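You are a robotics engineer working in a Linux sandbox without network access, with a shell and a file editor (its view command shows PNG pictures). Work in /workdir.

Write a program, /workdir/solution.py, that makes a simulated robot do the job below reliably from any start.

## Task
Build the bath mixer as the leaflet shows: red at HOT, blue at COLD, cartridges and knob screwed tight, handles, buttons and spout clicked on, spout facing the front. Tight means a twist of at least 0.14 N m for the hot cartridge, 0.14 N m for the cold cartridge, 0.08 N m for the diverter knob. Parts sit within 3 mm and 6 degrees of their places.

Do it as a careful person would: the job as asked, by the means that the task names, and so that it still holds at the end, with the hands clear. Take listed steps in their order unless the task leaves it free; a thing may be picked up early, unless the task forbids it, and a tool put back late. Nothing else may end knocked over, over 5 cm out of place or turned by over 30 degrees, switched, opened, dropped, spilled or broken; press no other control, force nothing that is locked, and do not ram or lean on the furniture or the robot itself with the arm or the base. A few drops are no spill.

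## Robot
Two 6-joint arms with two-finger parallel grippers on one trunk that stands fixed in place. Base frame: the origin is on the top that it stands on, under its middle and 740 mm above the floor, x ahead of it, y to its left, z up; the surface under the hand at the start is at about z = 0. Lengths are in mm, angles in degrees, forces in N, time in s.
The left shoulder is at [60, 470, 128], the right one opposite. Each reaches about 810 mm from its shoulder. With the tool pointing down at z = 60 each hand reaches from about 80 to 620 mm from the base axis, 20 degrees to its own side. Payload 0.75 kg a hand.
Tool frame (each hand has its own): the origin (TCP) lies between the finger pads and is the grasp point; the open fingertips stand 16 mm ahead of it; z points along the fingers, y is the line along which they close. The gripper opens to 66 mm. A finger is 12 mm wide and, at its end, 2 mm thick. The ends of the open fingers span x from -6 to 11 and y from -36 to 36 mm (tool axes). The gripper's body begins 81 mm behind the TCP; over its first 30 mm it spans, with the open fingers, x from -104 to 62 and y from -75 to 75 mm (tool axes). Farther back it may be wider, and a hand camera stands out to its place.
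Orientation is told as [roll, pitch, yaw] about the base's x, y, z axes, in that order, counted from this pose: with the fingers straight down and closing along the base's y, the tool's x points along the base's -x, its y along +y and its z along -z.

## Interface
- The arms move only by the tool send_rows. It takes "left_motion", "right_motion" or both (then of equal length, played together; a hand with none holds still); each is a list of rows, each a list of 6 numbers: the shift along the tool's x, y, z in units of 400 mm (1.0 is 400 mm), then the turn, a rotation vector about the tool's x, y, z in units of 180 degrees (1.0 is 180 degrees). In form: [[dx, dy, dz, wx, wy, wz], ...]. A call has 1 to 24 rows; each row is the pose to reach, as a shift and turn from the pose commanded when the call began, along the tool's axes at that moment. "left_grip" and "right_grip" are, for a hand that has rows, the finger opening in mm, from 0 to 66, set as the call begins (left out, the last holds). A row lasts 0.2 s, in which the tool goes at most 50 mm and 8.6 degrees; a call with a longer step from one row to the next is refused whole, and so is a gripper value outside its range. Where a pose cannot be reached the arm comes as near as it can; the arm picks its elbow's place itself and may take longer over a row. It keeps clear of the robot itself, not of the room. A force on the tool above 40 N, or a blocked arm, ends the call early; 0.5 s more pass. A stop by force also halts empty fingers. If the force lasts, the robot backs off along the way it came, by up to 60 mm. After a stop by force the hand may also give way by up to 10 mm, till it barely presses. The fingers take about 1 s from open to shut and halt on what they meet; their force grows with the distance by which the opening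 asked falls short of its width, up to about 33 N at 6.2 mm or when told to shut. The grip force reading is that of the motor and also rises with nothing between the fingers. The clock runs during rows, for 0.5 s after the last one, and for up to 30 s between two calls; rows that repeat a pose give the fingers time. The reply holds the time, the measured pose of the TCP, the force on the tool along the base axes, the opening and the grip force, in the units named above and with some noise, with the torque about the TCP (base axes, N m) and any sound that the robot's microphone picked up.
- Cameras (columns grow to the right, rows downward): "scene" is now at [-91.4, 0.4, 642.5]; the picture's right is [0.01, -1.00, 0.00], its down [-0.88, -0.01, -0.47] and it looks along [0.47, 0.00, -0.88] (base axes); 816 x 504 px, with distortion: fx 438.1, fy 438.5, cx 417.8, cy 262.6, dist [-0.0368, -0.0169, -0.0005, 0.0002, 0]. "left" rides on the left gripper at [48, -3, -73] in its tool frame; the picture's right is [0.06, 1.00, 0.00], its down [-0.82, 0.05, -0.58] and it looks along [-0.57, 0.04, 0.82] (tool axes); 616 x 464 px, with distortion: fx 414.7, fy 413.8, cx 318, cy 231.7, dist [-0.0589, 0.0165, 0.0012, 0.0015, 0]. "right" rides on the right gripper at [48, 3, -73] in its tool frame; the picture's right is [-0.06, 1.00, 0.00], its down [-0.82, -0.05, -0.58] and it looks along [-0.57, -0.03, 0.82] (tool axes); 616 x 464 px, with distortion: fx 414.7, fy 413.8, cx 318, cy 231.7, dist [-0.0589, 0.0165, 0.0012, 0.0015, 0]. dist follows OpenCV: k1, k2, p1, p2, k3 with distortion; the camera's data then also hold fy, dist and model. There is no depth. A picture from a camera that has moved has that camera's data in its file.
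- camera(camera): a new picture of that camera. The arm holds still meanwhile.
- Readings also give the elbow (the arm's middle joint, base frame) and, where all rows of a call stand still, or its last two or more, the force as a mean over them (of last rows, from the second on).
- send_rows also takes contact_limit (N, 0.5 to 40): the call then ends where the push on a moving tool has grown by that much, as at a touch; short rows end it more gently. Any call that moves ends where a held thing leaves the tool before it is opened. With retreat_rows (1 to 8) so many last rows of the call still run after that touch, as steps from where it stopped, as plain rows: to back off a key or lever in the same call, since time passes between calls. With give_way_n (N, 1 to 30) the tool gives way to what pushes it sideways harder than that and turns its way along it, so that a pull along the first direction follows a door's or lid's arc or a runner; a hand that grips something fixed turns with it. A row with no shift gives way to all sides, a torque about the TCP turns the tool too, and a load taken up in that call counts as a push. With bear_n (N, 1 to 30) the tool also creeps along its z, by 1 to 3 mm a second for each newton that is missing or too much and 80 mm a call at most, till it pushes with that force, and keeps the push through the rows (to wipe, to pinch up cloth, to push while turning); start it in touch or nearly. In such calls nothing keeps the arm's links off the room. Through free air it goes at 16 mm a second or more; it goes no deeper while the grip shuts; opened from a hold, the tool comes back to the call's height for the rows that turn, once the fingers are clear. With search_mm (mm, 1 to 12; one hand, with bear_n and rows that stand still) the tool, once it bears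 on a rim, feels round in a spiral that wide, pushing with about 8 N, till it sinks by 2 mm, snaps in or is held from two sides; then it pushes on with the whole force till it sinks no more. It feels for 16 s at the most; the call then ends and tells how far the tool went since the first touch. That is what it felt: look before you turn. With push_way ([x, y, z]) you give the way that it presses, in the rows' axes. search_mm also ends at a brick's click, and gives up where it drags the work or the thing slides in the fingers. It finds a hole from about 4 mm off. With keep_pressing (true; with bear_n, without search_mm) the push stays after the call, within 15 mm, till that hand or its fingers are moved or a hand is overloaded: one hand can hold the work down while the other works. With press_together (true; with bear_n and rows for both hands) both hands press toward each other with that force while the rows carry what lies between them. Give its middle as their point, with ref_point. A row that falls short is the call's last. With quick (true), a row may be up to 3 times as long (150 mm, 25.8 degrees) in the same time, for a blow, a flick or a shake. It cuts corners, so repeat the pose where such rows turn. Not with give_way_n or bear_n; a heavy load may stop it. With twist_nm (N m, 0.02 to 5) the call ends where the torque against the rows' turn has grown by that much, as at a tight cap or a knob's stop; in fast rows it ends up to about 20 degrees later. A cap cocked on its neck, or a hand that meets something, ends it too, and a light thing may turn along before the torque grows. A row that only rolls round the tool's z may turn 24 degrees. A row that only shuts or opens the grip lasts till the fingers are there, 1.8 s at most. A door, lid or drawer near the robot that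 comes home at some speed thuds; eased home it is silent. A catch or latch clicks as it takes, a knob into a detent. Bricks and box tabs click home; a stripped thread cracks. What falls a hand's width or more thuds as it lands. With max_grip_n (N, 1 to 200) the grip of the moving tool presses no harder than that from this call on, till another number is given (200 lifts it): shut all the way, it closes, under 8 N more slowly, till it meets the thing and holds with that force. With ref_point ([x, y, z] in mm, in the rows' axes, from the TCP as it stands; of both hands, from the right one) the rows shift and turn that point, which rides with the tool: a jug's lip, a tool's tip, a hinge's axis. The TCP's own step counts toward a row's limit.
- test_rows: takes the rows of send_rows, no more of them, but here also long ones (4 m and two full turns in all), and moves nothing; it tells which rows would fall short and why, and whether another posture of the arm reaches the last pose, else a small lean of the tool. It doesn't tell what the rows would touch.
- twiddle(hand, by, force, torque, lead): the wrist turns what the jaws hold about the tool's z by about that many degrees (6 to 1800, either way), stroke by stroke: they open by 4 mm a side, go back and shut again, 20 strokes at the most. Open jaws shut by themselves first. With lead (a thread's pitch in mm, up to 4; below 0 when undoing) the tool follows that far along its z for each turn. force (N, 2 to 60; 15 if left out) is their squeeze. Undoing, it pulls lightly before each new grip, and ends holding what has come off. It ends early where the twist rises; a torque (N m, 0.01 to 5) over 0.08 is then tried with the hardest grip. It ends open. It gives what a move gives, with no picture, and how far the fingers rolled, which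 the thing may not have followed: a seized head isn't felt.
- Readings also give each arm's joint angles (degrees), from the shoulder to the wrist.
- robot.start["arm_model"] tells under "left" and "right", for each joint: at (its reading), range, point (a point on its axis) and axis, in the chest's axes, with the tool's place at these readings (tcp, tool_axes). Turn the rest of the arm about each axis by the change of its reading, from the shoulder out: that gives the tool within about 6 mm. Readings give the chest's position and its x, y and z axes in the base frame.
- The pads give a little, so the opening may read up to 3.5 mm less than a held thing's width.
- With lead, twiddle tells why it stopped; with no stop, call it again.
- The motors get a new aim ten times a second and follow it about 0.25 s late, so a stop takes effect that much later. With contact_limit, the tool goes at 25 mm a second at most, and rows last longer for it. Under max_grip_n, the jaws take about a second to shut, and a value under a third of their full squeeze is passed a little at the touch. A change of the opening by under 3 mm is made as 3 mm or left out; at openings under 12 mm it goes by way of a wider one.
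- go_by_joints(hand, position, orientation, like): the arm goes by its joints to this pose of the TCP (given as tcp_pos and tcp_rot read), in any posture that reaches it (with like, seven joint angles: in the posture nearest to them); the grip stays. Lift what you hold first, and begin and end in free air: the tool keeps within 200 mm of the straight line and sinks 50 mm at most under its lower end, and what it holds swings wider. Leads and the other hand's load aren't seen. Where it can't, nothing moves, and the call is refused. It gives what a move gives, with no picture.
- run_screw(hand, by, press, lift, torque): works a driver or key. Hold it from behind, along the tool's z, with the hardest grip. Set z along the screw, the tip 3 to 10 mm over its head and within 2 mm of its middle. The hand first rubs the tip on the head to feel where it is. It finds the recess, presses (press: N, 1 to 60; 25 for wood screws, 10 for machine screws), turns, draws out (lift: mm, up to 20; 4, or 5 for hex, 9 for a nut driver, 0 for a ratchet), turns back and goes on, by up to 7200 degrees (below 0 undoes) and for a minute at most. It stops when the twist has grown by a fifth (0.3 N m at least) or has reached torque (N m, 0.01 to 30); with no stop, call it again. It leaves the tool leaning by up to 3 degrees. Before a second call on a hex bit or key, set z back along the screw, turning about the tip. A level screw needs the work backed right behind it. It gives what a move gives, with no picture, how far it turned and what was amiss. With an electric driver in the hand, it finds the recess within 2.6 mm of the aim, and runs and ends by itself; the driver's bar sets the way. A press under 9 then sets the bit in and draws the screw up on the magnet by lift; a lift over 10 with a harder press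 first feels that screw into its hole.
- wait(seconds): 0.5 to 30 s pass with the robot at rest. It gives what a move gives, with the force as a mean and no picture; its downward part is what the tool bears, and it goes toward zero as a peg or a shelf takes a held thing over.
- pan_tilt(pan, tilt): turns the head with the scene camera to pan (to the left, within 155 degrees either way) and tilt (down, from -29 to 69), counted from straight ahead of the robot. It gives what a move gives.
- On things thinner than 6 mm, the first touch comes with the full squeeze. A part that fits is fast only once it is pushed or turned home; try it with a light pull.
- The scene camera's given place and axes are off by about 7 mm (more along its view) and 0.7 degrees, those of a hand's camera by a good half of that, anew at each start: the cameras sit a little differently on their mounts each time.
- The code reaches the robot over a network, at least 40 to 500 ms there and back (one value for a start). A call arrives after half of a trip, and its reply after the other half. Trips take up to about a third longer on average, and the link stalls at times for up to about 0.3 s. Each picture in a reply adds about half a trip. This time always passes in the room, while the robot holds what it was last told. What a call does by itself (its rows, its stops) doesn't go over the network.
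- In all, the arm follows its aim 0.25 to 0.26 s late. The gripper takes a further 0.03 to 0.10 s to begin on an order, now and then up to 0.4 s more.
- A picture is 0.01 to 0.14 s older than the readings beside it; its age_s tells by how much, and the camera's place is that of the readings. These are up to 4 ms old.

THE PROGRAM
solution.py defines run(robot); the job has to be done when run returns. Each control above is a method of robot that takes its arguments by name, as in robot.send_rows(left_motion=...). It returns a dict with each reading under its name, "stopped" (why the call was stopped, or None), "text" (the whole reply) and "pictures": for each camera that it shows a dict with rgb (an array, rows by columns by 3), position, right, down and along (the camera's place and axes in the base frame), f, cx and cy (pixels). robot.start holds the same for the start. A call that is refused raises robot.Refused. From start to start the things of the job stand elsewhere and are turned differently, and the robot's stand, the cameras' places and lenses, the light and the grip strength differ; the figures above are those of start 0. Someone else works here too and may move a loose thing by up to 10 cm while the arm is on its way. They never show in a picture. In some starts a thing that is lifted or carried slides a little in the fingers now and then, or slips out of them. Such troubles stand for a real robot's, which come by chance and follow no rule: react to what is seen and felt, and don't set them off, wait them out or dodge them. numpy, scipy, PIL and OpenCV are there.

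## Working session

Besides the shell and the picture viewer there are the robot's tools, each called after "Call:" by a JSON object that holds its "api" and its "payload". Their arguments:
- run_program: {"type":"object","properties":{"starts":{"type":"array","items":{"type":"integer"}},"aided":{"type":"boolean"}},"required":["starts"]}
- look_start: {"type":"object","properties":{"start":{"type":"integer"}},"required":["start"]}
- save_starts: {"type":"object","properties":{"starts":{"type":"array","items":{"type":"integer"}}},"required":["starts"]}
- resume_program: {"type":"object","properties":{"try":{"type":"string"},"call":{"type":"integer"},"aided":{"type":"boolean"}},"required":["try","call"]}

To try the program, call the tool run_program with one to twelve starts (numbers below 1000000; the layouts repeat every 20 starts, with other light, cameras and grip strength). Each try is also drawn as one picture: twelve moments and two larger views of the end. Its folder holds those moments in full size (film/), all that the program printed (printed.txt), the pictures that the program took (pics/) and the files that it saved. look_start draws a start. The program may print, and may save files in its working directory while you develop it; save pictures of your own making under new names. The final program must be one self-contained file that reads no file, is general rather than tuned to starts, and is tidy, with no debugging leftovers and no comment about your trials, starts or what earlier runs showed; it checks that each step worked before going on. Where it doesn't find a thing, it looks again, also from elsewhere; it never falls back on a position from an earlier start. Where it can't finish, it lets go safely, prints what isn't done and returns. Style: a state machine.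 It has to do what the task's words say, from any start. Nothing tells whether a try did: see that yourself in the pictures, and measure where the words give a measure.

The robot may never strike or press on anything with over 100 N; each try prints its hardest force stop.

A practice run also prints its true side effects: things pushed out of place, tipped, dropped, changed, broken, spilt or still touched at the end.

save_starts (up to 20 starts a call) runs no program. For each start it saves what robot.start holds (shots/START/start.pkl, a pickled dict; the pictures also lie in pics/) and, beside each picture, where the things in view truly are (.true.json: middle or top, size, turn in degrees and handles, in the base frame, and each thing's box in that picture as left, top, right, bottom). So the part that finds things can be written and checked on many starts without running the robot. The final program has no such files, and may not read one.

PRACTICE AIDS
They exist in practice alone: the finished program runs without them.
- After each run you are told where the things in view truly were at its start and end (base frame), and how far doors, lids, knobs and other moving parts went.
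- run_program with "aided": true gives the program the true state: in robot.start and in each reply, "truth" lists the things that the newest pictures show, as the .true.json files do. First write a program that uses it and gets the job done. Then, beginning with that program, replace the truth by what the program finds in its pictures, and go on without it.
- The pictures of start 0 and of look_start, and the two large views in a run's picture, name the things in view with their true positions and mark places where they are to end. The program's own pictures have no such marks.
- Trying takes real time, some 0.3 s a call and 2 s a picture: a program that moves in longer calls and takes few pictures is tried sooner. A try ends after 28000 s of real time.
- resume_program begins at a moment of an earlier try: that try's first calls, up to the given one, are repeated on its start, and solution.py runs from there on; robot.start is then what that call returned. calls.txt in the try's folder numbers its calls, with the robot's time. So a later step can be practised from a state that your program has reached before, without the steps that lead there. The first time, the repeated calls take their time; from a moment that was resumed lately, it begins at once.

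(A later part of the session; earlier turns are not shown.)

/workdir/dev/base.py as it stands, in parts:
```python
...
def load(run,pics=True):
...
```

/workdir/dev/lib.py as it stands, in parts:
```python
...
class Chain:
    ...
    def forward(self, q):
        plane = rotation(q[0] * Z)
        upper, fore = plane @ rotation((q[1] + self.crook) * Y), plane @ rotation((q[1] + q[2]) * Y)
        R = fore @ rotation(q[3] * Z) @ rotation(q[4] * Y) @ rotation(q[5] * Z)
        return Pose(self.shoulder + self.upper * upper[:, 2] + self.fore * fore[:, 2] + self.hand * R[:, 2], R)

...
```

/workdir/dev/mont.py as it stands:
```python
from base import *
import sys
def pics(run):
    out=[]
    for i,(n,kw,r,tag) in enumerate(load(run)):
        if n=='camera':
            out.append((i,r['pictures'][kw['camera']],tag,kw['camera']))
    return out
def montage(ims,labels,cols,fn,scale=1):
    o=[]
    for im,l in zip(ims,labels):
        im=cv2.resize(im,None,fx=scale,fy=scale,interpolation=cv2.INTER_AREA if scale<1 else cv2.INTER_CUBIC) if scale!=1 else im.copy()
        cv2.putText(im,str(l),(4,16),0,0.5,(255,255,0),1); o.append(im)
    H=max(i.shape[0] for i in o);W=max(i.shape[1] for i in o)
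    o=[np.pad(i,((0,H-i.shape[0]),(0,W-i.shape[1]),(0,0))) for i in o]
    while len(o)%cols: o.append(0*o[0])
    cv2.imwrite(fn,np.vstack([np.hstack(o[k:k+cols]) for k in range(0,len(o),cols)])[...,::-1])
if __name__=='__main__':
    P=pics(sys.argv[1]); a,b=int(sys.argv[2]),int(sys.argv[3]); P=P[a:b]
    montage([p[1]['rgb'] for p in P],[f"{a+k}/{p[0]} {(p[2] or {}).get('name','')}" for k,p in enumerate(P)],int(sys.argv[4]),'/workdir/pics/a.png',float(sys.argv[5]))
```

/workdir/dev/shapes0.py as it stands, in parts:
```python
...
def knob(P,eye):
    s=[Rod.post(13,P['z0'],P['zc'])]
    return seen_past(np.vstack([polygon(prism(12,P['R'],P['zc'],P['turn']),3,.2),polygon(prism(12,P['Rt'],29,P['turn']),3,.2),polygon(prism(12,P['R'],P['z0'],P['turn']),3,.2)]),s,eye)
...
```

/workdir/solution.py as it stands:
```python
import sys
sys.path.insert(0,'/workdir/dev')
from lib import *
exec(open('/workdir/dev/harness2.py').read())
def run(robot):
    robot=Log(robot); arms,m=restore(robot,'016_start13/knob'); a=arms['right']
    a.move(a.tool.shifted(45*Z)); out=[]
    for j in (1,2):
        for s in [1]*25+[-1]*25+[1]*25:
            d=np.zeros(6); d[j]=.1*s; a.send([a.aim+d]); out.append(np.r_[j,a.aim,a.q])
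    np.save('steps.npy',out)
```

View /workdir/pics/a.png

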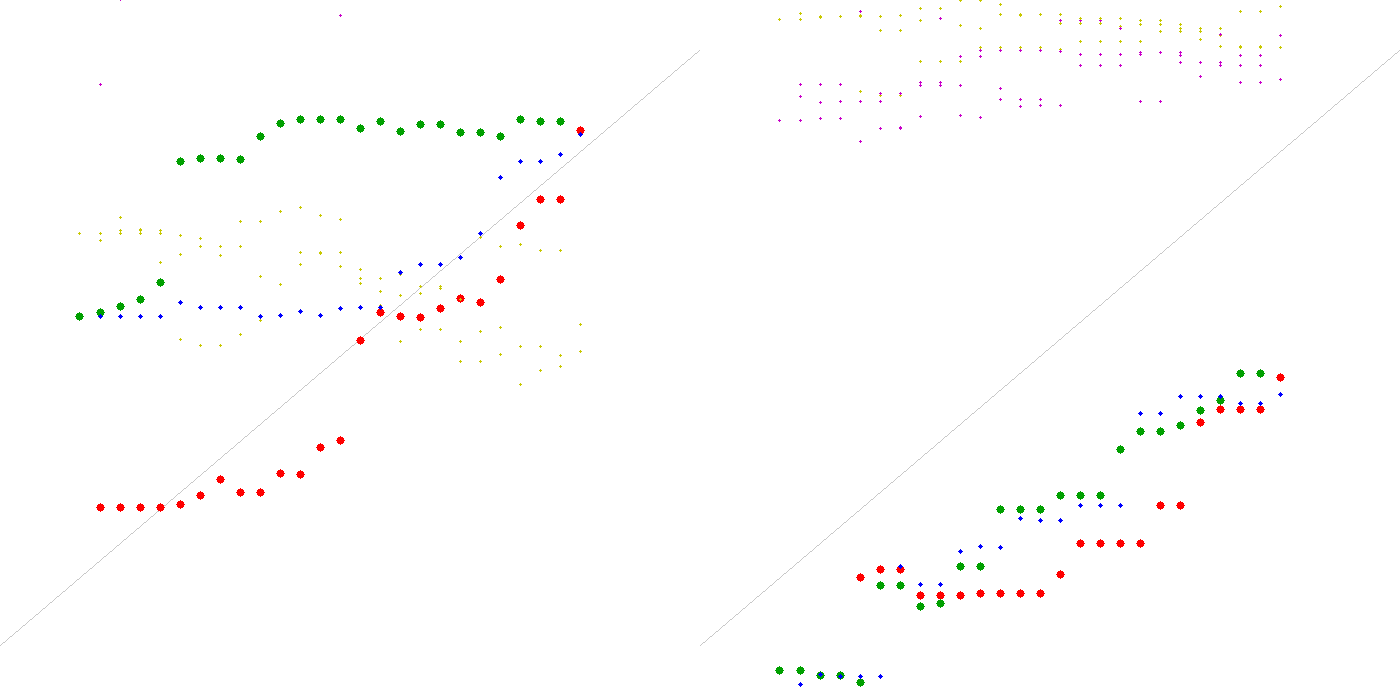

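```bash
cd /workdir/dev; python3 - <<'E'
from dv import *
L=load('../runs/018_start13',False); D=np.load('../runs/018_start13/steps.npy')
R=[r for n,kw,r,t in L[2:]]
arms,m=pickle.load(open('../runs/016_start13/knob.ck','rb')); ch=arms['right']['chain']
print(D[0])
for k in list(range(0,50)):
    c=ch.forward(D[k,1:7]); p=ch.forward(D[k,7:])
    print(k,(D[k,1:7]-D[0,1:7])[1:3],np.array(R[k]['right_joint angles'])[[0,1,3,4,5,6]]-np.array(R[0]['right_joint angles'])[[0,1,3,4,5,6]],(p.p-c.p).round(1),R[k]['right_wrist_force'],R[k]['time_s'])
E
```

```text
[ 1.   53.72 33.17 51.88  0.84 93.48 -0.72 53.87 33.47 52.56  0.91 92.87 -0.58]
0 [0. 0.] [0. 0. 0. 0. 0. 0.] [-1.2  1.2 -6.4] [-4.4, -6.4, -5.9] 52.1
1 [0.1 0. ] [ 0.   0.  -0.9 -0.1  0.7  0. ] [-0.7  1.1 -1. ] [-1.4, -2.4, -0.8] 53.0
2 [0.2 0. ] [ 0.   0.  -0.9 -0.1  0.7  0. ] [-0.7  1.1 -0. ] [-3.9, -4.9, -0.1] 53.8
3 [0.3 0. ] [ 0.   0.  -0.9 -0.1  0.7  0. ] [-0.8  1.   0.9] [-5.6, -6.2, -1.1] 54.6
4 [0.4 0. ] [ 0.   0.  -0.9 -0.1  0.6  0. ] [-0.5  1.2  1.8] [-1.1, -1.5, 1.5] 55.5
5 [0.5 0. ] [ 0.   0.  -0.8 -0.1  0.5  0. ] [-0.4  1.4  2.3] [-5.7, -8.2, -1.9] 56.4
6 [0.6 0. ] [ 0.   0.  -0.8 -0.1  0.5  0. ] [-0.5  1.3  2.9] [-6.3, -9.7, -2.7] 57.2
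7 [0.7 0. ] [ 0.   0.  -0.8 -0.1  0.5  0. ] [-0.6  1.1  3.4] [1.5, 3.1, 3.9] 58.0
8 [0.8 0. ] [ 0.   0.  -0.7 -0.1  0.5  0. ] [-0.7  1.   4.3] [1.5, 2.0, 3.5] 58.9
9 [0.9 0. ] [ 0.   0.2 -0.7 -0.1  0.5  0. ] [-0.8  0.8  3.9] [-3.3, -3.6, 1.5] 59.8
10 [1. 0.] [ 0.   0.2 -0.7 -0.1  0.5  0. ] [-0.8  0.7  4.7] [-1.6, -3.4, 1.8] 60.6
11 [1.1 0. ] [ 0.   0.3 -0.7 -0.1  0.5  0. ] [-0.8  1.   4.4] [-1.8, -3.6, 2.0] 61.5
12 [1.2 0. ] [ 0.   0.3 -0.7 -0.1  0.4  0. ] [-0.5  1.3  5.1] [1.6, 0.4, 4.9] 62.3
13 [1.3 0. ] [ 0.   0.9 -0.9  0.   0.7  0. ] [-1.1  1.5  2.2] [-10.6, -13.2, -5.5] 63.2
14 [1.4 0. ] [ 0.   1.  -1.1 -0.1  0.9  0. ] [-0.8  1.5  2.7] [-7.7, -11.2, -4.0] 64.1
15 [1.5 0. ] [ 0.   1.  -1.1 -0.1  0.8  0. ] [-0.6  1.7  3.5] [0.9, 2.6, 3.7] 64.9
16 [1.6 0. ] [ 0.   1.  -1.1 -0.1  0.7  0. ] [-0.6  1.5  4.4] [-3.8, -4.1, 0.4] 65.8
17 [1.7 0. ] [ 0.   1.1 -1.1 -0.1  0.7 -0.1] [-0.7  1.4  4.7] [-5.0, -4.8, 0.2] 66.6
18 [1.8 0. ] [ 0.   1.1 -1.1 -0.1  0.7 -0.1] [-0.6  1.6  5.4] [-0.6, -1.0, 2.9] 67.5
19 [1.9 0. ] [ 0.   1.1 -0.8 -0.1  0.5 -0.1] [-1.   1.4  4.6] [-0.7, -1.1, 2.6] 68.5
20 [2. 0.] [ 0.   1.2 -0.8 -0.1  0.5 -0.1] [-0.9  1.5  4.5] [-1.8, -2.0, 2.4] 69.4
21 [2.1 0. ] [ 0.   1.6 -0.8 -0.1  0.5 -0.1] [-0.8  1.6  2.6] [-8.2, -11.6, -4.8] 70.2
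22 [2.2 0. ] [ 0.   1.8 -1.  -0.1  0.7 -0.1] [-0.7  1.4  2.3] [-10.4, -14.1, -5.4] 71.1
23 [2.3 0. ] [ 0.   1.8 -1.  -0.1  0.7 -0.1] [-0.7  1.4  3.2] [-7.4, -9.5, -1.7] 71.9
24 [2.4 0. ] [ 0.   2.1 -1.3 -0.1  1.  -0.1] [-0.8  1.4  2.7] [-10.3, -14.4, -4.5] 72.8
25 [2.3 0. ] [ 0.   2.1 -1.5 -0.1  1.2 -0.1] [-0.6  1.6  2.6] [-9.8, -14.8, -4.7] 73.6
26 [2.2 0. ] [ 0.   2.1 -1.5 -0.1  1.2 -0.1] [-0.6  1.6  1.8] [-10.4, -13.9, -4.5] 74.5
27 [2.1 0. ] [ 0.   2.1 -1.6 -0.2  1.1 -0.1] [-0.1  1.7  1.2] [0.8, 0.6, 2.8] 75.3
28 [2. 0.] [ 0.   2.1 -1.6 -0.2  1.1 -0.1] [-0.1  1.8  0.2] [-7.6, -11.2, -5.1] 76.2
29 [1.9 0. ] [ 0.   2.1 -1.6 -0.2  1.1 -0.1] [-0.   1.9 -0.7] [-2.4, -4.1, -2.3] 77.0
30 [1.8 0. ] [ 0.   2.2 -1.6 -0.2  1.1 -0.1] [-0.   2.  -1.6] [0.9, 1.8, 1.0] 77.8
31 [1.7 0. ] [ 0.   2.2 -1.1 -0.2  0.7 -0.1] [ 0.2  1.8 -5.2] [8.6, 12.6, 3.3] 78.7
32 [1.6 0. ] [ 0.   2.2 -1.1 -0.2  0.7 -0.1] [ 0.2  1.8 -6.1] [4.8, 7.2, -0.1] 79.5
33 [1.5 0. ] [ 0.   2.2 -1.1 -0.2  0.7 -0.1] [ 0.2  1.8 -7. ] [0.6, 1.3, -2.6] 80.4
34 [1.4 0. ] [ 0.   2.2 -1.1 -0.2  0.9 -0.1] [-0.1  1.4 -7.9] [-0.4, -0.6, -4.3] 81.2
35 [1.3 0. ] [ 0.   2.2 -1.1 -0.2  0.9 -0.1] [-0.2  1.4 -8.7] [-0.6, -1.0, -4.5] 82.1
36 [1.2 0. ] [ 0.   2.2 -0.9 -0.2  0.6 -0.1] [ -0.1   1.7 -11. ] [13.4, 18.3, 3.2] 82.9
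37 [1.1 0. ] [ 0.   2.2 -0.8 -0.2  0.6 -0.1] [ -0.1   1.8 -11.9] [8.1, 11.2, -1.1] 83.8
38 [1. 0.] [ 0.   2.2 -0.8 -0.2  0.6 -0.1] [ -0.    1.8 -12.8] [4.5, 6.4, -3.1] 84.6
39 [0.9 0. ] [ 0.   2.2 -1.2 -0.2  1.  -0.1] [ -0.3   1.9 -11.6] [0.4, -0.2, -5.4] 85.5
40 [0.8 0. ] [ 0.   2.2 -1.4 -0.2  1.2 -0.1] [ -0.3   1.5 -11.6] [0.1, 1.0, -5.9] 86.3
41 [0.7 0. ] [-0.2  2.  -1.4 -0.1  0.9 -0.2] [  1.1   1.7 -10.9] [13.2, 18.6, 3.0] 87.2
42 [0.6 0. ] [-0.2  2.  -1.4 -0.1  0.9 -0.2] [  1.1   1.7 -11.5] [9.1, 14.3, -0.4] 88.0
43 [0.5 0. ] [-0.2  2.  -1.4 -0.1  0.9 -0.2] [  1.2   1.8 -12.4] [8.8, 12.3, -1.0] 88.9
44 [0.4 0. ] [-0.2  2.  -1.4 -0.1  1.1 -0.2] [  0.9   1.5 -13.3] [4.9, 7.4, -3.5] 89.7
45 [0.3 0. ] [-0.2  1.2 -0.9 -0.1  0.6 -0.2] [  1.    1.2 -10.1] [12.9, 17.0, 2.8] 90.6
46 [0.2 0. ] [-0.2  1.2 -0.8 -0.1  0.5 -0.2] [  1.1   1.3 -11.1] [10.6, 13.2, 0.9] 91.4
47 [0.1 0. ] [-0.2  1.2 -0.8 -0.1  0.5 -0.2] [  1.    1.2 -12.1] [6.4, 8.9, -2.8] 92.2
48 [0. 0.] [-0.2  1.  -0.8 -0.1  0.6 -0.2] [  0.8   1.3 -12. ] [6.3, 9.1, -2.2] 93.1
49 [-0.1  0. ] [-0.2  1.  -0.8 -0.1  0.6 -0.2] [  0.8   1.2 -12.9] [6.2, 10.3, -1.8] 94.0
```

```bash
cd /workdir/dev; ls -la . src; cat build.py
```

```text
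.:
total 402508
drwxr-xr-x 4 agent agent      4096 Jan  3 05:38 .
drwxr-xr-x 7 agent agent      4096 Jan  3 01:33 ..
drwxr-xr-x 2 agent agent      4096 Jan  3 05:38 __pycache__
-rw-r--r-- 1 agent agent       497 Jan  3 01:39 a1.py
-rw-r--r-- 1 agent agent      1525 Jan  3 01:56 a2.py
-rw-r--r-- 1 agent agent      3854 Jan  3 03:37 base.py
-rw-r--r-- 1 agent agent      3964 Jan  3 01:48 body.py
-rw-r--r-- 1 agent agent       468 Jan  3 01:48 body2.py
-rw-r--r-- 1 agent agent      1543 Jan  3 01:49 body3.py
-rw-r--r-- 1 agent agent       582 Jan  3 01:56 bodyfit.py
-rw-r--r-- 1 agent agent       408 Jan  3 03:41 build.py
-rw-r--r-- 1 agent agent     81935 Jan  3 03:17 cal.pkl
-rw-r--r-- 1 agent agent      2510 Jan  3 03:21 dv.py
-rw-r--r-- 1 agent agent      1518 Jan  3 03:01 e1.py
-rw-r--r-- 1 agent agent       360 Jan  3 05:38 e10.py
-rw-r--r-- 1 agent agent      4305 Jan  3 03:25 e2.py
-rw-r--r-- 1 agent agent      1324 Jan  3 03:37 e3.py
-rw-r--r-- 1 agent agent       704 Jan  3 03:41 e4.py
-rw-r--r-- 1 agent agent       440 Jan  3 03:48 e5.py
-rw-r--r-- 1 agent agent      1833 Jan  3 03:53 e6.py
-rw-r--r-- 1 agent agent      1855 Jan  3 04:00 e7.py
-rw-r--r-- 1 agent agent      1592 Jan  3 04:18 e8.py
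-rw-r--r-- 1 agent agent       901 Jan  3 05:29 e9.py
-rw-r--r-- 1 agent agent      1291 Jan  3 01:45 fing.py
-rw-r--r-- 1 agent agent      2611 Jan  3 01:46 fing2.py
-rw-r--r-- 1 agent agent      1093 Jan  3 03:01 harness.py
-rw-r--r-- 1 agent agent      4742 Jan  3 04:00 harness2.py
-rw-r--r-- 1 agent agent     36397 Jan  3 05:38 lib.py
-rw-r--r-- 1 agent agent      1043 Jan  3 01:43 mont.py
-rw-r--r-- 1 agent agent    199266 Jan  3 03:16 rows.pkl
-rw-r--r-- 1 agent agent       443 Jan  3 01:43 sel.py
-rw-r--r-- 1 agent agent      5179 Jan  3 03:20 shapes0.py
drwxr-xr-x 2 agent agent      4096 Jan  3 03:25 src
-rw-r--r-- 1 agent agent       533 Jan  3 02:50 t1.py
-rw-r--r-- 1 agent agent      1290 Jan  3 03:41 t10.py
-rw-r--r-- 1 agent agent       653 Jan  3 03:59 t11.py
-rw-r--r-- 1 agent agent       320 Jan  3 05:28 t12.py
-rw-r--r-- 1 agent agent      1644 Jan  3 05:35 t13.py
-rw-r--r-- 1 agent agent      2475 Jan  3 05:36 t14.py
-rw-r--r-- 1 agent agent       589 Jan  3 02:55 t2.py
-rw-r--r-- 1 agent agent       736 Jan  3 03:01 t3.py
-rw-r--r-- 1 agent agent       789 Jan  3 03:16 t4.py
-rw-r--r-- 1 agent agent       595 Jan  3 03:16 t5.py
-rw-r--r-- 1 agent agent       784 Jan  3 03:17 t6.py
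-rw-r--r-- 1 agent agent       753 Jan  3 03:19 t7.py
-rw-r--r-- 1 agent agent      1252 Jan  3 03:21 t8.py
-rw-r--r-- 1 agent agent       963 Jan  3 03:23 t9.py
-rw-r--r-- 1 agent agent 375037003 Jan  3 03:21 v005.pkl
-rw-r--r-- 1 agent agent  36590575 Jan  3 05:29 v016.pkl
-rw-r--r-- 1 agent agent      8348 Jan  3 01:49 vis0.py

src:
total 56
drwxr-xr-x 2 agent agent  4096 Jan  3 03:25 .
drwxr-xr-x 4 agent agent  4096 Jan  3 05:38 ..
-rw-r--r-- 1 agent agent   532 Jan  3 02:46 00_head.py
-rw-r--r-- 1 agent agent  6253 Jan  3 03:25 10_geometry.py
-rw-r--r-- 1 agent agent 11524 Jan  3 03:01 20_vision.py
-rw-r--r-- 1 agent agent  3682 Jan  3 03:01 30_body.py
-rw-r--r-- 1 agent agent  4224 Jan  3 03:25 35_parts.py
-rw-r--r-- 1 agent agent 10172 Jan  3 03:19 40_arm.py
import glob,sys,os
d=os.path.dirname(os.path.abspath(__file__))
src='\n\n'.join(open(f).read() for f in sorted(glob.glob(d+'/src/*.py')))
open(d+'/lib.py','w').write(src)
if len(sys.argv)>1:
    if sys.argv[1]=='final': open(d+'/../solution.py','w').write(src)
    else: open(d+'/../solution.py','w').write("import sys\nsys.path.insert(0,'/workdir/dev')\nfrom lib import *\n"+open(d+'/'+sys.argv[1]).read())
```

```bash
cd /workdir/dev/src; cat 00_head.py 10_geometry.py 20_vision.py
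```

```text
"""Builds the bath mixer of the leaflet with two soft arms and three cameras.

Lengths are in mm and angles in degrees. Things are found by fitting their outlines to the edges
in a picture. The mixer body is the gauge for everything else: it corrects the head camera and
calibrates both arms. The job itself is the state machine in class Job, at the end.
"""
from dataclasses import dataclass, field
from enum import Enum, auto
from functools import lru_cache

import cv2
import numpy as np
from scipy.optimize import least_squares
# ---------------------------------------------------------------- geometry

X, Y, Z = np.eye(3)
DOWN = np.diag([-1.0, 1.0, -1.0])


def norm(v):
    return float(np.linalg.norm(v))


def unit(v):
    return np.asarray(v, float) / (norm(v) + 1e-12)


def wrap(angle, period=360.0):
    return (angle + period / 2) % period - period / 2


def heading(v):
    return float(np.degrees(np.arctan2(v[1], v[0])))


def angle_between(a, b):
    return float(np.degrees(np.arccos(np.clip(unit(a) @ unit(b), -1, 1))))


def rotation(vector):
    """The matrix of a rotation vector."""
    return cv2.Rodrigues(np.radians(np.asarray(vector, float)))[0]


def rotation_vector(matrix):
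    skew = np.array([matrix[2, 1] - matrix[1, 2], matrix[0, 2] - matrix[2, 0],
                     matrix[1, 0] - matrix[0, 1]]) / 2
    cosine = (np.trace(matrix) - 1) / 2
    if cosine < -0.99:
        return np.degrees(cv2.Rodrigues(matrix)[0].ravel())
    return unit(skew) * np.degrees(np.arctan2(norm(skew), cosine))


def turn_onto(a, b):
    """The smallest rotation that takes direction a to direction b."""
    return rotation(unit(np.cross(a, b)) * angle_between(a, b))


def orthonormal(matrix):
    u, _, vt = np.linalg.svd(np.asarray(matrix, float))
    return u @ vt


class Pose:
    """A position p and axes R (columns)."""

    def __init__(self, p=(0, 0, 0), R=np.eye(3)):
        self.p = np.array(p, float)
        self.R = np.array(R, float)

    @staticmethod
    def upright(p, yaw=0.0):
        return Pose(p, rotation(yaw * Z))

    def __matmul__(self, other):
        return Pose(self.p + self.R @ other.p, self.R @ other.R)

    def __call__(self, points):
        return np.asarray(points, float) @ self.R.T + self.p

    def inv(self):
        return Pose(-self.R.T @ self.p, self.R.T)

    def shifted(self, by):
        return Pose(self.p + by, self.R)

    def turned(self, R, about):
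        return Pose(about + R @ (self.p - about), R @ self.R)

    def toward(self, other, share):
        turn = rotation_vector(other.R @ self.R.T)
        return Pose(self.p + share * (other.p - self.p), rotation(share * turn) @ self.R)

    @property
    def yaw(self):
        return heading(self.R[:, 0])

    @property
    def tilt(self):
        return angle_between(self.R[:, 2], Z)


@dataclass
class Rod:
    """A solid cylinder from a to b."""
    a: np.ndarray
    b: np.ndarray
    r: float

    def __post_init__(self):
        self.a, self.b = np.array(self.a, float), np.array(self.b, float)
        self.length = norm(self.b - self.a)
        self.axis = (self.b - self.a) / self.length

    @staticmethod
    def post(r, z0, z1, x=0.0, y=0.0):
        return Rod([x, y, z0], [x, y, z1], r)

    def at(self, pose):
        return Rod(pose(self.a), pose(self.b), self.r)

    def distance(self, points):
        along = (points - self.a) @ self.axis
        off = np.linalg.norm(points - self.a - along[:, None] * self.axis, axis=1) - self.r
        out = np.abs(along - self.length / 2) - self.length / 2
        return np.hypot(np.maximum(off, 0), np.maximum(out, 0)) + np.minimum(np.maximum(off, out), 0)

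    def hides(self, points, eye):
        """Which of the points lie behind the rod, seen from the eye."""
        sight = eye - points
        sight /= np.linalg.norm(sight, axis=1)[:, None]
        height, climb = (points - self.a) @ self.axis, sight @ self.axis
        start = points - self.a - height[:, None] * self.axis
        across = sight - climb[:, None] * self.axis
        a, b = (across ** 2).sum(1) + 1e-12, (start * across).sum(1)
        root = np.sqrt(np.maximum(b * b - a * ((start ** 2).sum(1) - self.r ** 2), 0))
        climb = np.where(np.abs(climb) < 1e-9, 1e-9, climb)
        ends = np.sort([-height / climb, (self.length - height) / climb], axis=0)
        enter = np.maximum(np.maximum((-b - root) / a, ends[0]), 0)
        return np.minimum((-b + root) / a, ends[1]) - enter > 1.5


@dataclass
class Box:
    """A solid box with its middle at pose."""
    pose: Pose
    half: tuple

    def at(self, pose):
        return Box(pose @ self.pose, self.half)

    def distance(self, points):
        out = np.abs((points - self.pose.p) @ self.pose.R) - self.half
        return np.linalg.norm(np.maximum(out, 0), axis=1) + np.minimum(out.max(1), 0)

    def hides(self, points, eye):
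        start = (points - self.pose.p) @ self.pose.R
        sight = (eye - points) @ self.pose.R
        sight /= np.linalg.norm(sight, axis=1)[:, None]
        sight = np.where(np.abs(sight) < 1e-9, 1e-9, sight)
        ends = np.sort([(-start - self.half) / sight, (self.half - start) / sight], axis=0)
        return ends[1].min(1) - np.maximum(ends[0].max(1), 0) > 1.5


# A curve is an array with a point and its tangent in each row.

def circle(r, z, count=40, x=0.0, y=0.0):
    a = (np.arange(count) + 0.5) * 2 * np.pi / count
    return np.c_[x + r * np.cos(a), y + r * np.sin(a), z + 0 * a, -np.sin(a), np.cos(a), 0 * a]


def line(a, b, count=10, trim=0.08):
    a, b = np.array(a, float), np.array(b, float)
    share = np.linspace(trim, 1 - trim, count)[:, None]
    return np.c_[a + share * (b - a), np.tile(unit(b - a), (count, 1))]


def polygon(points, count=8, trim=0.12):
    return np.vstack([line(a, b, count, trim) for a, b in zip(points, np.roll(points, -1, 0))])


def corners(count, r, z, turn=0.0):
    a = np.radians(turn + np.arange(count) * 360 / count)
    return np.c_[r * np.cos(a), r * np.sin(a), z + 0 * a]


def flanks(rod, eye, count=6, end_r=None):
    """The two lines that bound a rod (with end_r, a cone) for the eye."""
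    to_eye = eye - rod.a
    to_eye = to_eye - rod.axis * (to_eye @ rod.axis)
    near = min(rod.r / (norm(to_eye) + 1e-9), 0.99)
    side = np.cross(rod.axis, unit(to_eye)) * np.sqrt(1 - near * near)
    spokes = [near * unit(to_eye) + sign * side for sign in (1, -1)]
    return np.vstack([line(rod.a + rod.r * s, rod.b + (end_r or rod.r) * s, count, 0.12) for s in spokes])


def placed(curve, pose):
    return np.c_[pose(curve[:, :3]), curve[:, 3:] @ pose.R.T]


def seen_past(curve, solids, eye):
    """The part of a curve that the solids do not hide."""
    for solid in solids:
        curve = curve[~solid.hides(curve[:, :3], eye)]
    return curve
# ---------------------------------------------------------------- pictures and outline fitting

DIRECTIONS = 12


def ramp(values, low, high):
    return np.clip((values - low) / (high - low), 0, 1)


def table_colour(rgb):
    """The colour of the green table top in a picture that shows a fair part of it."""
    pixels = rgb.reshape(-1, 3)[::7] + 1.0
    pixels = pixels[pixels[:, 1] > 45]
    red, blue = np.log(pixels[:, [0, 2]] / pixels[:, 1:2]).T
    plain = (red < 0.15) & (np.abs(blue + 0.2) < 0.45)
    pixels, tint = pixels[plain], (red + blue)[plain]
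    level = np.percentile(tint, 15)
    for _ in range(4):
        level = np.median(tint[np.abs(tint - level) < 0.07])
    return np.median(pixels[np.abs(tint - level) < 0.07], axis=0)


class View:
    """A picture with the pose of its camera (x right, y down, z along)."""

    def __init__(self, picture, table=None):
        self.rgb = np.asarray(picture["rgb"])
        self.height, self.width = self.rgb.shape[:2]
        self.smooth = cv2.GaussianBlur(self.rgb.astype(np.float32), (0, 0), 0.8)
        axes = np.array([picture["right"], picture["down"], picture["along"]], float).T
        self.pose = Pose(picture["position"], orthonormal(axes))
        self.focal = np.array([picture["f"], picture.get("fy", picture["f"])], float)
        self.centre = np.array([picture["cx"], picture["cy"]], float) - 0.5
        self.dist = np.array(picture.get("dist", np.zeros(5)), float)
        self.clear = np.ones((self.height, self.width), bool)
        self.table = table_colour(self.smooth) if table is None else table
        self._energy = self._paints = None

    @property
    def eye(self):
        return self.pose.p

    def project(self, points):
        local = (np.asarray(points, float) - self.pose.p) @ self.pose.R
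        depth = np.maximum(local[..., 2], 1.0)
        x, y = np.clip(local[..., 0] / depth, -1.6, 1.6), np.clip(local[..., 1] / depth, -1.6, 1.6)
        r2 = np.minimum(x * x + y * y, 2.0)
        k1, k2, p1, p2, k3 = self.dist
        radial = 1 + r2 * (k1 + r2 * (k2 + r2 * k3))
        bent = [x * radial + 2 * p1 * x * y + p2 * (r2 + 2 * x * x),
                y * radial + p1 * (r2 + 2 * y * y) + 2 * p2 * x * y]
        return np.stack(bent, -1) * self.focal + self.centre

    def rays(self, pixels):
        flat = (np.array(pixels, float).reshape(-1, 1, 2) - self.centre) / self.focal
        flat = cv2.undistortPoints(flat, np.eye(3), self.dist).reshape(-1, 2)
        return np.c_[flat, np.ones(len(flat))] @ self.pose.R.T

    def on_level(self, pixels, z):
        """Where the rays of these pixels meet the level z."""
        rays = self.rays(pixels)
        return self.eye + rays * ((z - self.eye[2]) / np.minimum(rays[:, 2], -1e-3))[:, None]

    def scale(self, point):
        """Pixels to a mm at that point."""
        return self.focal[0] / max((point - self.eye) @ self.pose.R[:, 2], 20.0)

    def shows(self, pixels, margin=3):
        inside = ((pixels > margin) & (pixels < np.array([self.width, self.height]) - 1 - margin)).all(1)
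        column, row = np.round(pixels[inside]).astype(int).T
        inside[inside] = self.clear[row, column]
        return inside

    def paints(self):
        """For each paint a map, from 0 to 1, of how well the pixels match it."""
        if self._paints is None:
            ratio = np.log((self.smooth + 8) / (self.table + 8)).astype(np.float32)
            light, red, blue = ratio[..., 1], ratio[..., 0] - ratio[..., 1], ratio[..., 2] - ratio[..., 1]
            lit = ramp(ratio.max(2), -1.5, -1.0)
            plain = ramp(np.hypot(red - 0.1, blue - 0.1), 0.16, 0.09)
            self._paints = {
                "table": ramp(np.hypot(red, 0.7 * blue + 0.01), 0.1, 0.05) * lit,
                "black": ramp(ratio.max(2), -0.8, -1.3),
                "chrome": plain * ramp(red + blue, 0.04, 0.13) * ramp(light, -1.7, -1.2),
                "white": plain * ramp(red + blue, 0.04, 0.12) * ramp(light, -0.1, 0.2),
                "brass": ramp(blue, -0.35, -0.6) * ramp(red, 0.1, 0.2) * ramp(red, 0.85, 0.65) * lit,
                "wood": ramp(np.hypot(red - 0.32, 0.6 * (blue + 0.22)), 0.2, 0.12) * lit,
                "red": ramp(red + 0.35 * np.minimum(blue, 0), 0.35, 0.6) * lit,
                "blue": ramp(blue - red, 0.2, 0.45) * ramp(blue, 0.1, 0.25) * ramp(ratio[..., 2], -1.6, -1.1)}
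        return self._paints

    def match(self, paint, points):
        """How well those of the points that are in view match a paint."""
        pixels = self.project(points).reshape(-1, 2)
        column, row = np.round(pixels[self.shows(pixels, 1)]).astype(int).T
        return self.paints()[paint][row, column]

    def patches(self, paint, least=4):
        """The middle pixels of the patches of a paint."""
        _, _, sizes, middles = cv2.connectedComponentsWithStats((self.paints()[paint] > 0.5).astype(np.uint8))
        return middles[1:][sizes[1:, cv2.CC_STAT_AREA] >= least]

    def trace(self, curve):
        """The pixels of a curve and its normals there."""
        pixels = self.project(curve[:, :3])
        along = self.project(curve[:, :3] + 0.1 * curve[:, 3:]) - pixels
        along /= np.linalg.norm(along, axis=1)[:, None] + 1e-12
        return pixels, np.c_[along[:, 1], -along[:, 0]]

    def energy(self):
        """For each direction a map, from 0 to 1, of how clearly an edge runs across it."""
        if self._energy is None:
            gx, gy = cv2.Sobel(self.smooth, -1, 1, 0) / 8, cv2.Sobel(self.smooth, -1, 0, 1) / 8
            xx, xy, yy = [cv2.transform(m, np.ones((1, 3)) / 3) for m in (gx * gx, gx * gy, gy * gy)]
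            maps = []
            for a in np.arange(DIRECTIONS) * np.pi / DIRECTIONS:
                c, s = float(np.cos(a)), float(np.sin(a))
                across = np.maximum(xx * c * c + 2 * xy * c * s + yy * s * s, 0)
                edge = np.maximum(np.sqrt(across) - 2 * np.sqrt(np.maximum(xx + yy - across, 0)) - 0.5, 0)
                maps.append(edge / (edge + 3) * self.clear)
            self._energy = maps
        return self._energy

    def nearest_edges(self, pixels, normals, reach):
        """The offset along each normal to the likeliest edge within reach, and its strength."""
        steps = np.arange(-reach - 1, reach + 1.01, 0.5)
        along = np.c_[-normals[:, 1], normals[:, 0]]
        profile = 0
        for aside in (-1, 0, 1):
            at = (pixels + aside * along)[:, None] + steps[None, :, None] * normals[:, None]
            profile = profile + cv2.remap(self.smooth, at.astype(np.float32), None, cv2.INTER_CUBIC,
                                          borderMode=cv2.BORDER_REPLICATE) / 3
        slope = np.sqrt(((profile[:, 2:] - profile[:, :-2]) ** 2).mean(2))
        before, here, after = slope[:, :-2], slope[:, 1:-1], slope[:, 2:]
        steps = steps[2:-2]
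        peaks = here * ((here >= before) & (here > after))
        merit = peaks / (peaks + 4) * np.exp(-0.5 * (steps / (0.7 * reach)) ** 2)
        best = np.arange(len(pixels)), merit.argmax(1)
        bend = np.minimum(before[best] - 2 * here[best] + after[best], -1e-6)
        return steps[best[1]] + np.clip(0.25 * (before[best] - after[best]) / bend, -0.5, 0.5), peaks[best]


@dataclass
class Fit:
    """A fitted pose, the share of the outline that lies on edges, and how firm the fit is."""
    pose: Pose
    support: float = 0.0
    count: int = 0
    information: np.ndarray = None


def direction_bins(normals):
    return np.round(np.arctan2(normals[:, 1], normals[:, 0]) * DIRECTIONS / np.pi).astype(int) % DIRECTIONS


def outline_at(view, outline, pose, screens=()):
    return seen_past(placed(outline(pose.inv()(view.eye)), pose), screens, view.eye)


def search(view, outline, guesses, reach, screens=(), blur=1.5, keep=1):
    """Slides each guessed pose up to reach pixels over the picture; gives the best poses."""
    reach = int(reach)
    size, pad = 2 * reach + 1, 2 * reach
    maps = [np.pad(cv2.GaussianBlur(m, (0, 0), blur), pad) for m in view.energy()]
    offsets = np.arange(-reach, reach + 1) / (reach + 1e-9)
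    favour = 1 - 0.08 * (offsets[:, None] ** 2 + offsets[None] ** 2)
    found = []
    for guess in guesses:
        curve = outline_at(view, outline, guess, screens)
        pixels, normals = view.trace(curve)
        near = ((pixels > -reach) & (pixels < np.array([view.width, view.height]) - 1 + reach)).all(1)
        if near.sum() < 8:
            continue
        score = np.zeros((size, size), np.float32)
        for (u, v), k in zip(np.round(pixels[near]).astype(int) + reach, direction_bins(normals[near])):
            score += maps[k][v:v + size, u:u + size]
        score *= favour / len(curve)
        middle = curve[near, :3].mean(0)
        depth = (middle - view.eye) @ view.pose.R[:, 2]
        for _ in range(keep):
            v, u = np.unravel_index(score.argmax(), score.shape)
            there = view.eye + view.rays(view.project(middle) + [u - reach, v - reach])[0] * depth
            found.append((float(score[v, u]), guess.shifted(there - middle)))
            score[max(v - 8, 0):v + 9, max(u - 8, 0):u + 9] = 0
    return [pose for _, pose in sorted(found, key=lambda item: -item[0])[:keep]]


def refine(view, outline, pose, shift, turn, screens=(), reaches=(5, 3, 2), prior=None, pivot=None):
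    """Pulls an outline onto the nearest edges.

    shift and turn tell how far the pose may be off the prior, along and about the axes of the
    view's frame; it turns about the pivot.
    """
    prior = prior or pose
    anchor = np.zeros(3) if pivot is None else prior.inv()(pivot)
    stiffness = 1 / np.r_[np.broadcast_to(shift, 3), np.broadcast_to(turn, 3)].clip(1e-3) ** 2
    fit = Fit(pose)
    for reach in reaches:
        curve = outline_at(view, outline, pose, screens)
        pixels, normals = view.trace(curve)
        shown = view.shows(pixels)
        if shown.sum() < 8:
            return Fit(pose)
        points, pixels, normals = pose.inv()(curve[shown, :3]), pixels[shown], normals[shown]
        offsets, strength = view.nearest_edges(pixels, normals, reach)
        edges = pixels + offsets[:, None] * normals
        for _ in range(3):
            world, centre = pose(points), pose(anchor)
            now = view.project(world)
            miss = ((now - edges) * normals).sum(1)
            slope = np.stack([((view.project(world + 0.01 * axis) - now) * normals).sum(1) / 0.01
                              for axis in (X, Y, Z)], 1)
            jacobian = np.c_[slope, np.radians(np.cross(world - centre, slope))]
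            weight = (strength > 2) * strength / (strength + 3) / (1 + (miss / (reach / 4)) ** 2)
            information = jacobian.T @ (jacobian * weight[:, None])
            drift = np.r_[centre - prior(anchor), rotation_vector(pose.R @ prior.R.T)]
            step = -np.linalg.solve(information + np.diag(stiffness),
                                    jacobian.T @ (miss * weight) + stiffness * drift)
            pose = pose.turned(rotation(step[3:]), centre).shifted(step[:3])
        column, row = np.round(edges).astype(int).clip(0, [view.width - 1, view.height - 1]).T
        clarity = np.array([view.energy()[k][v, u] for k, v, u in zip(direction_bins(normals), row, column)])
        fit = Fit(pose, float(np.mean((np.abs(miss) < 1.0) & (clarity > 0.25))), len(miss), information)
    return fit


def nearer_and_farther(view, poses, depths):
    return [pose.shifted(unit(pose.p - view.eye) * depth) for pose in poses for depth in depths]
```

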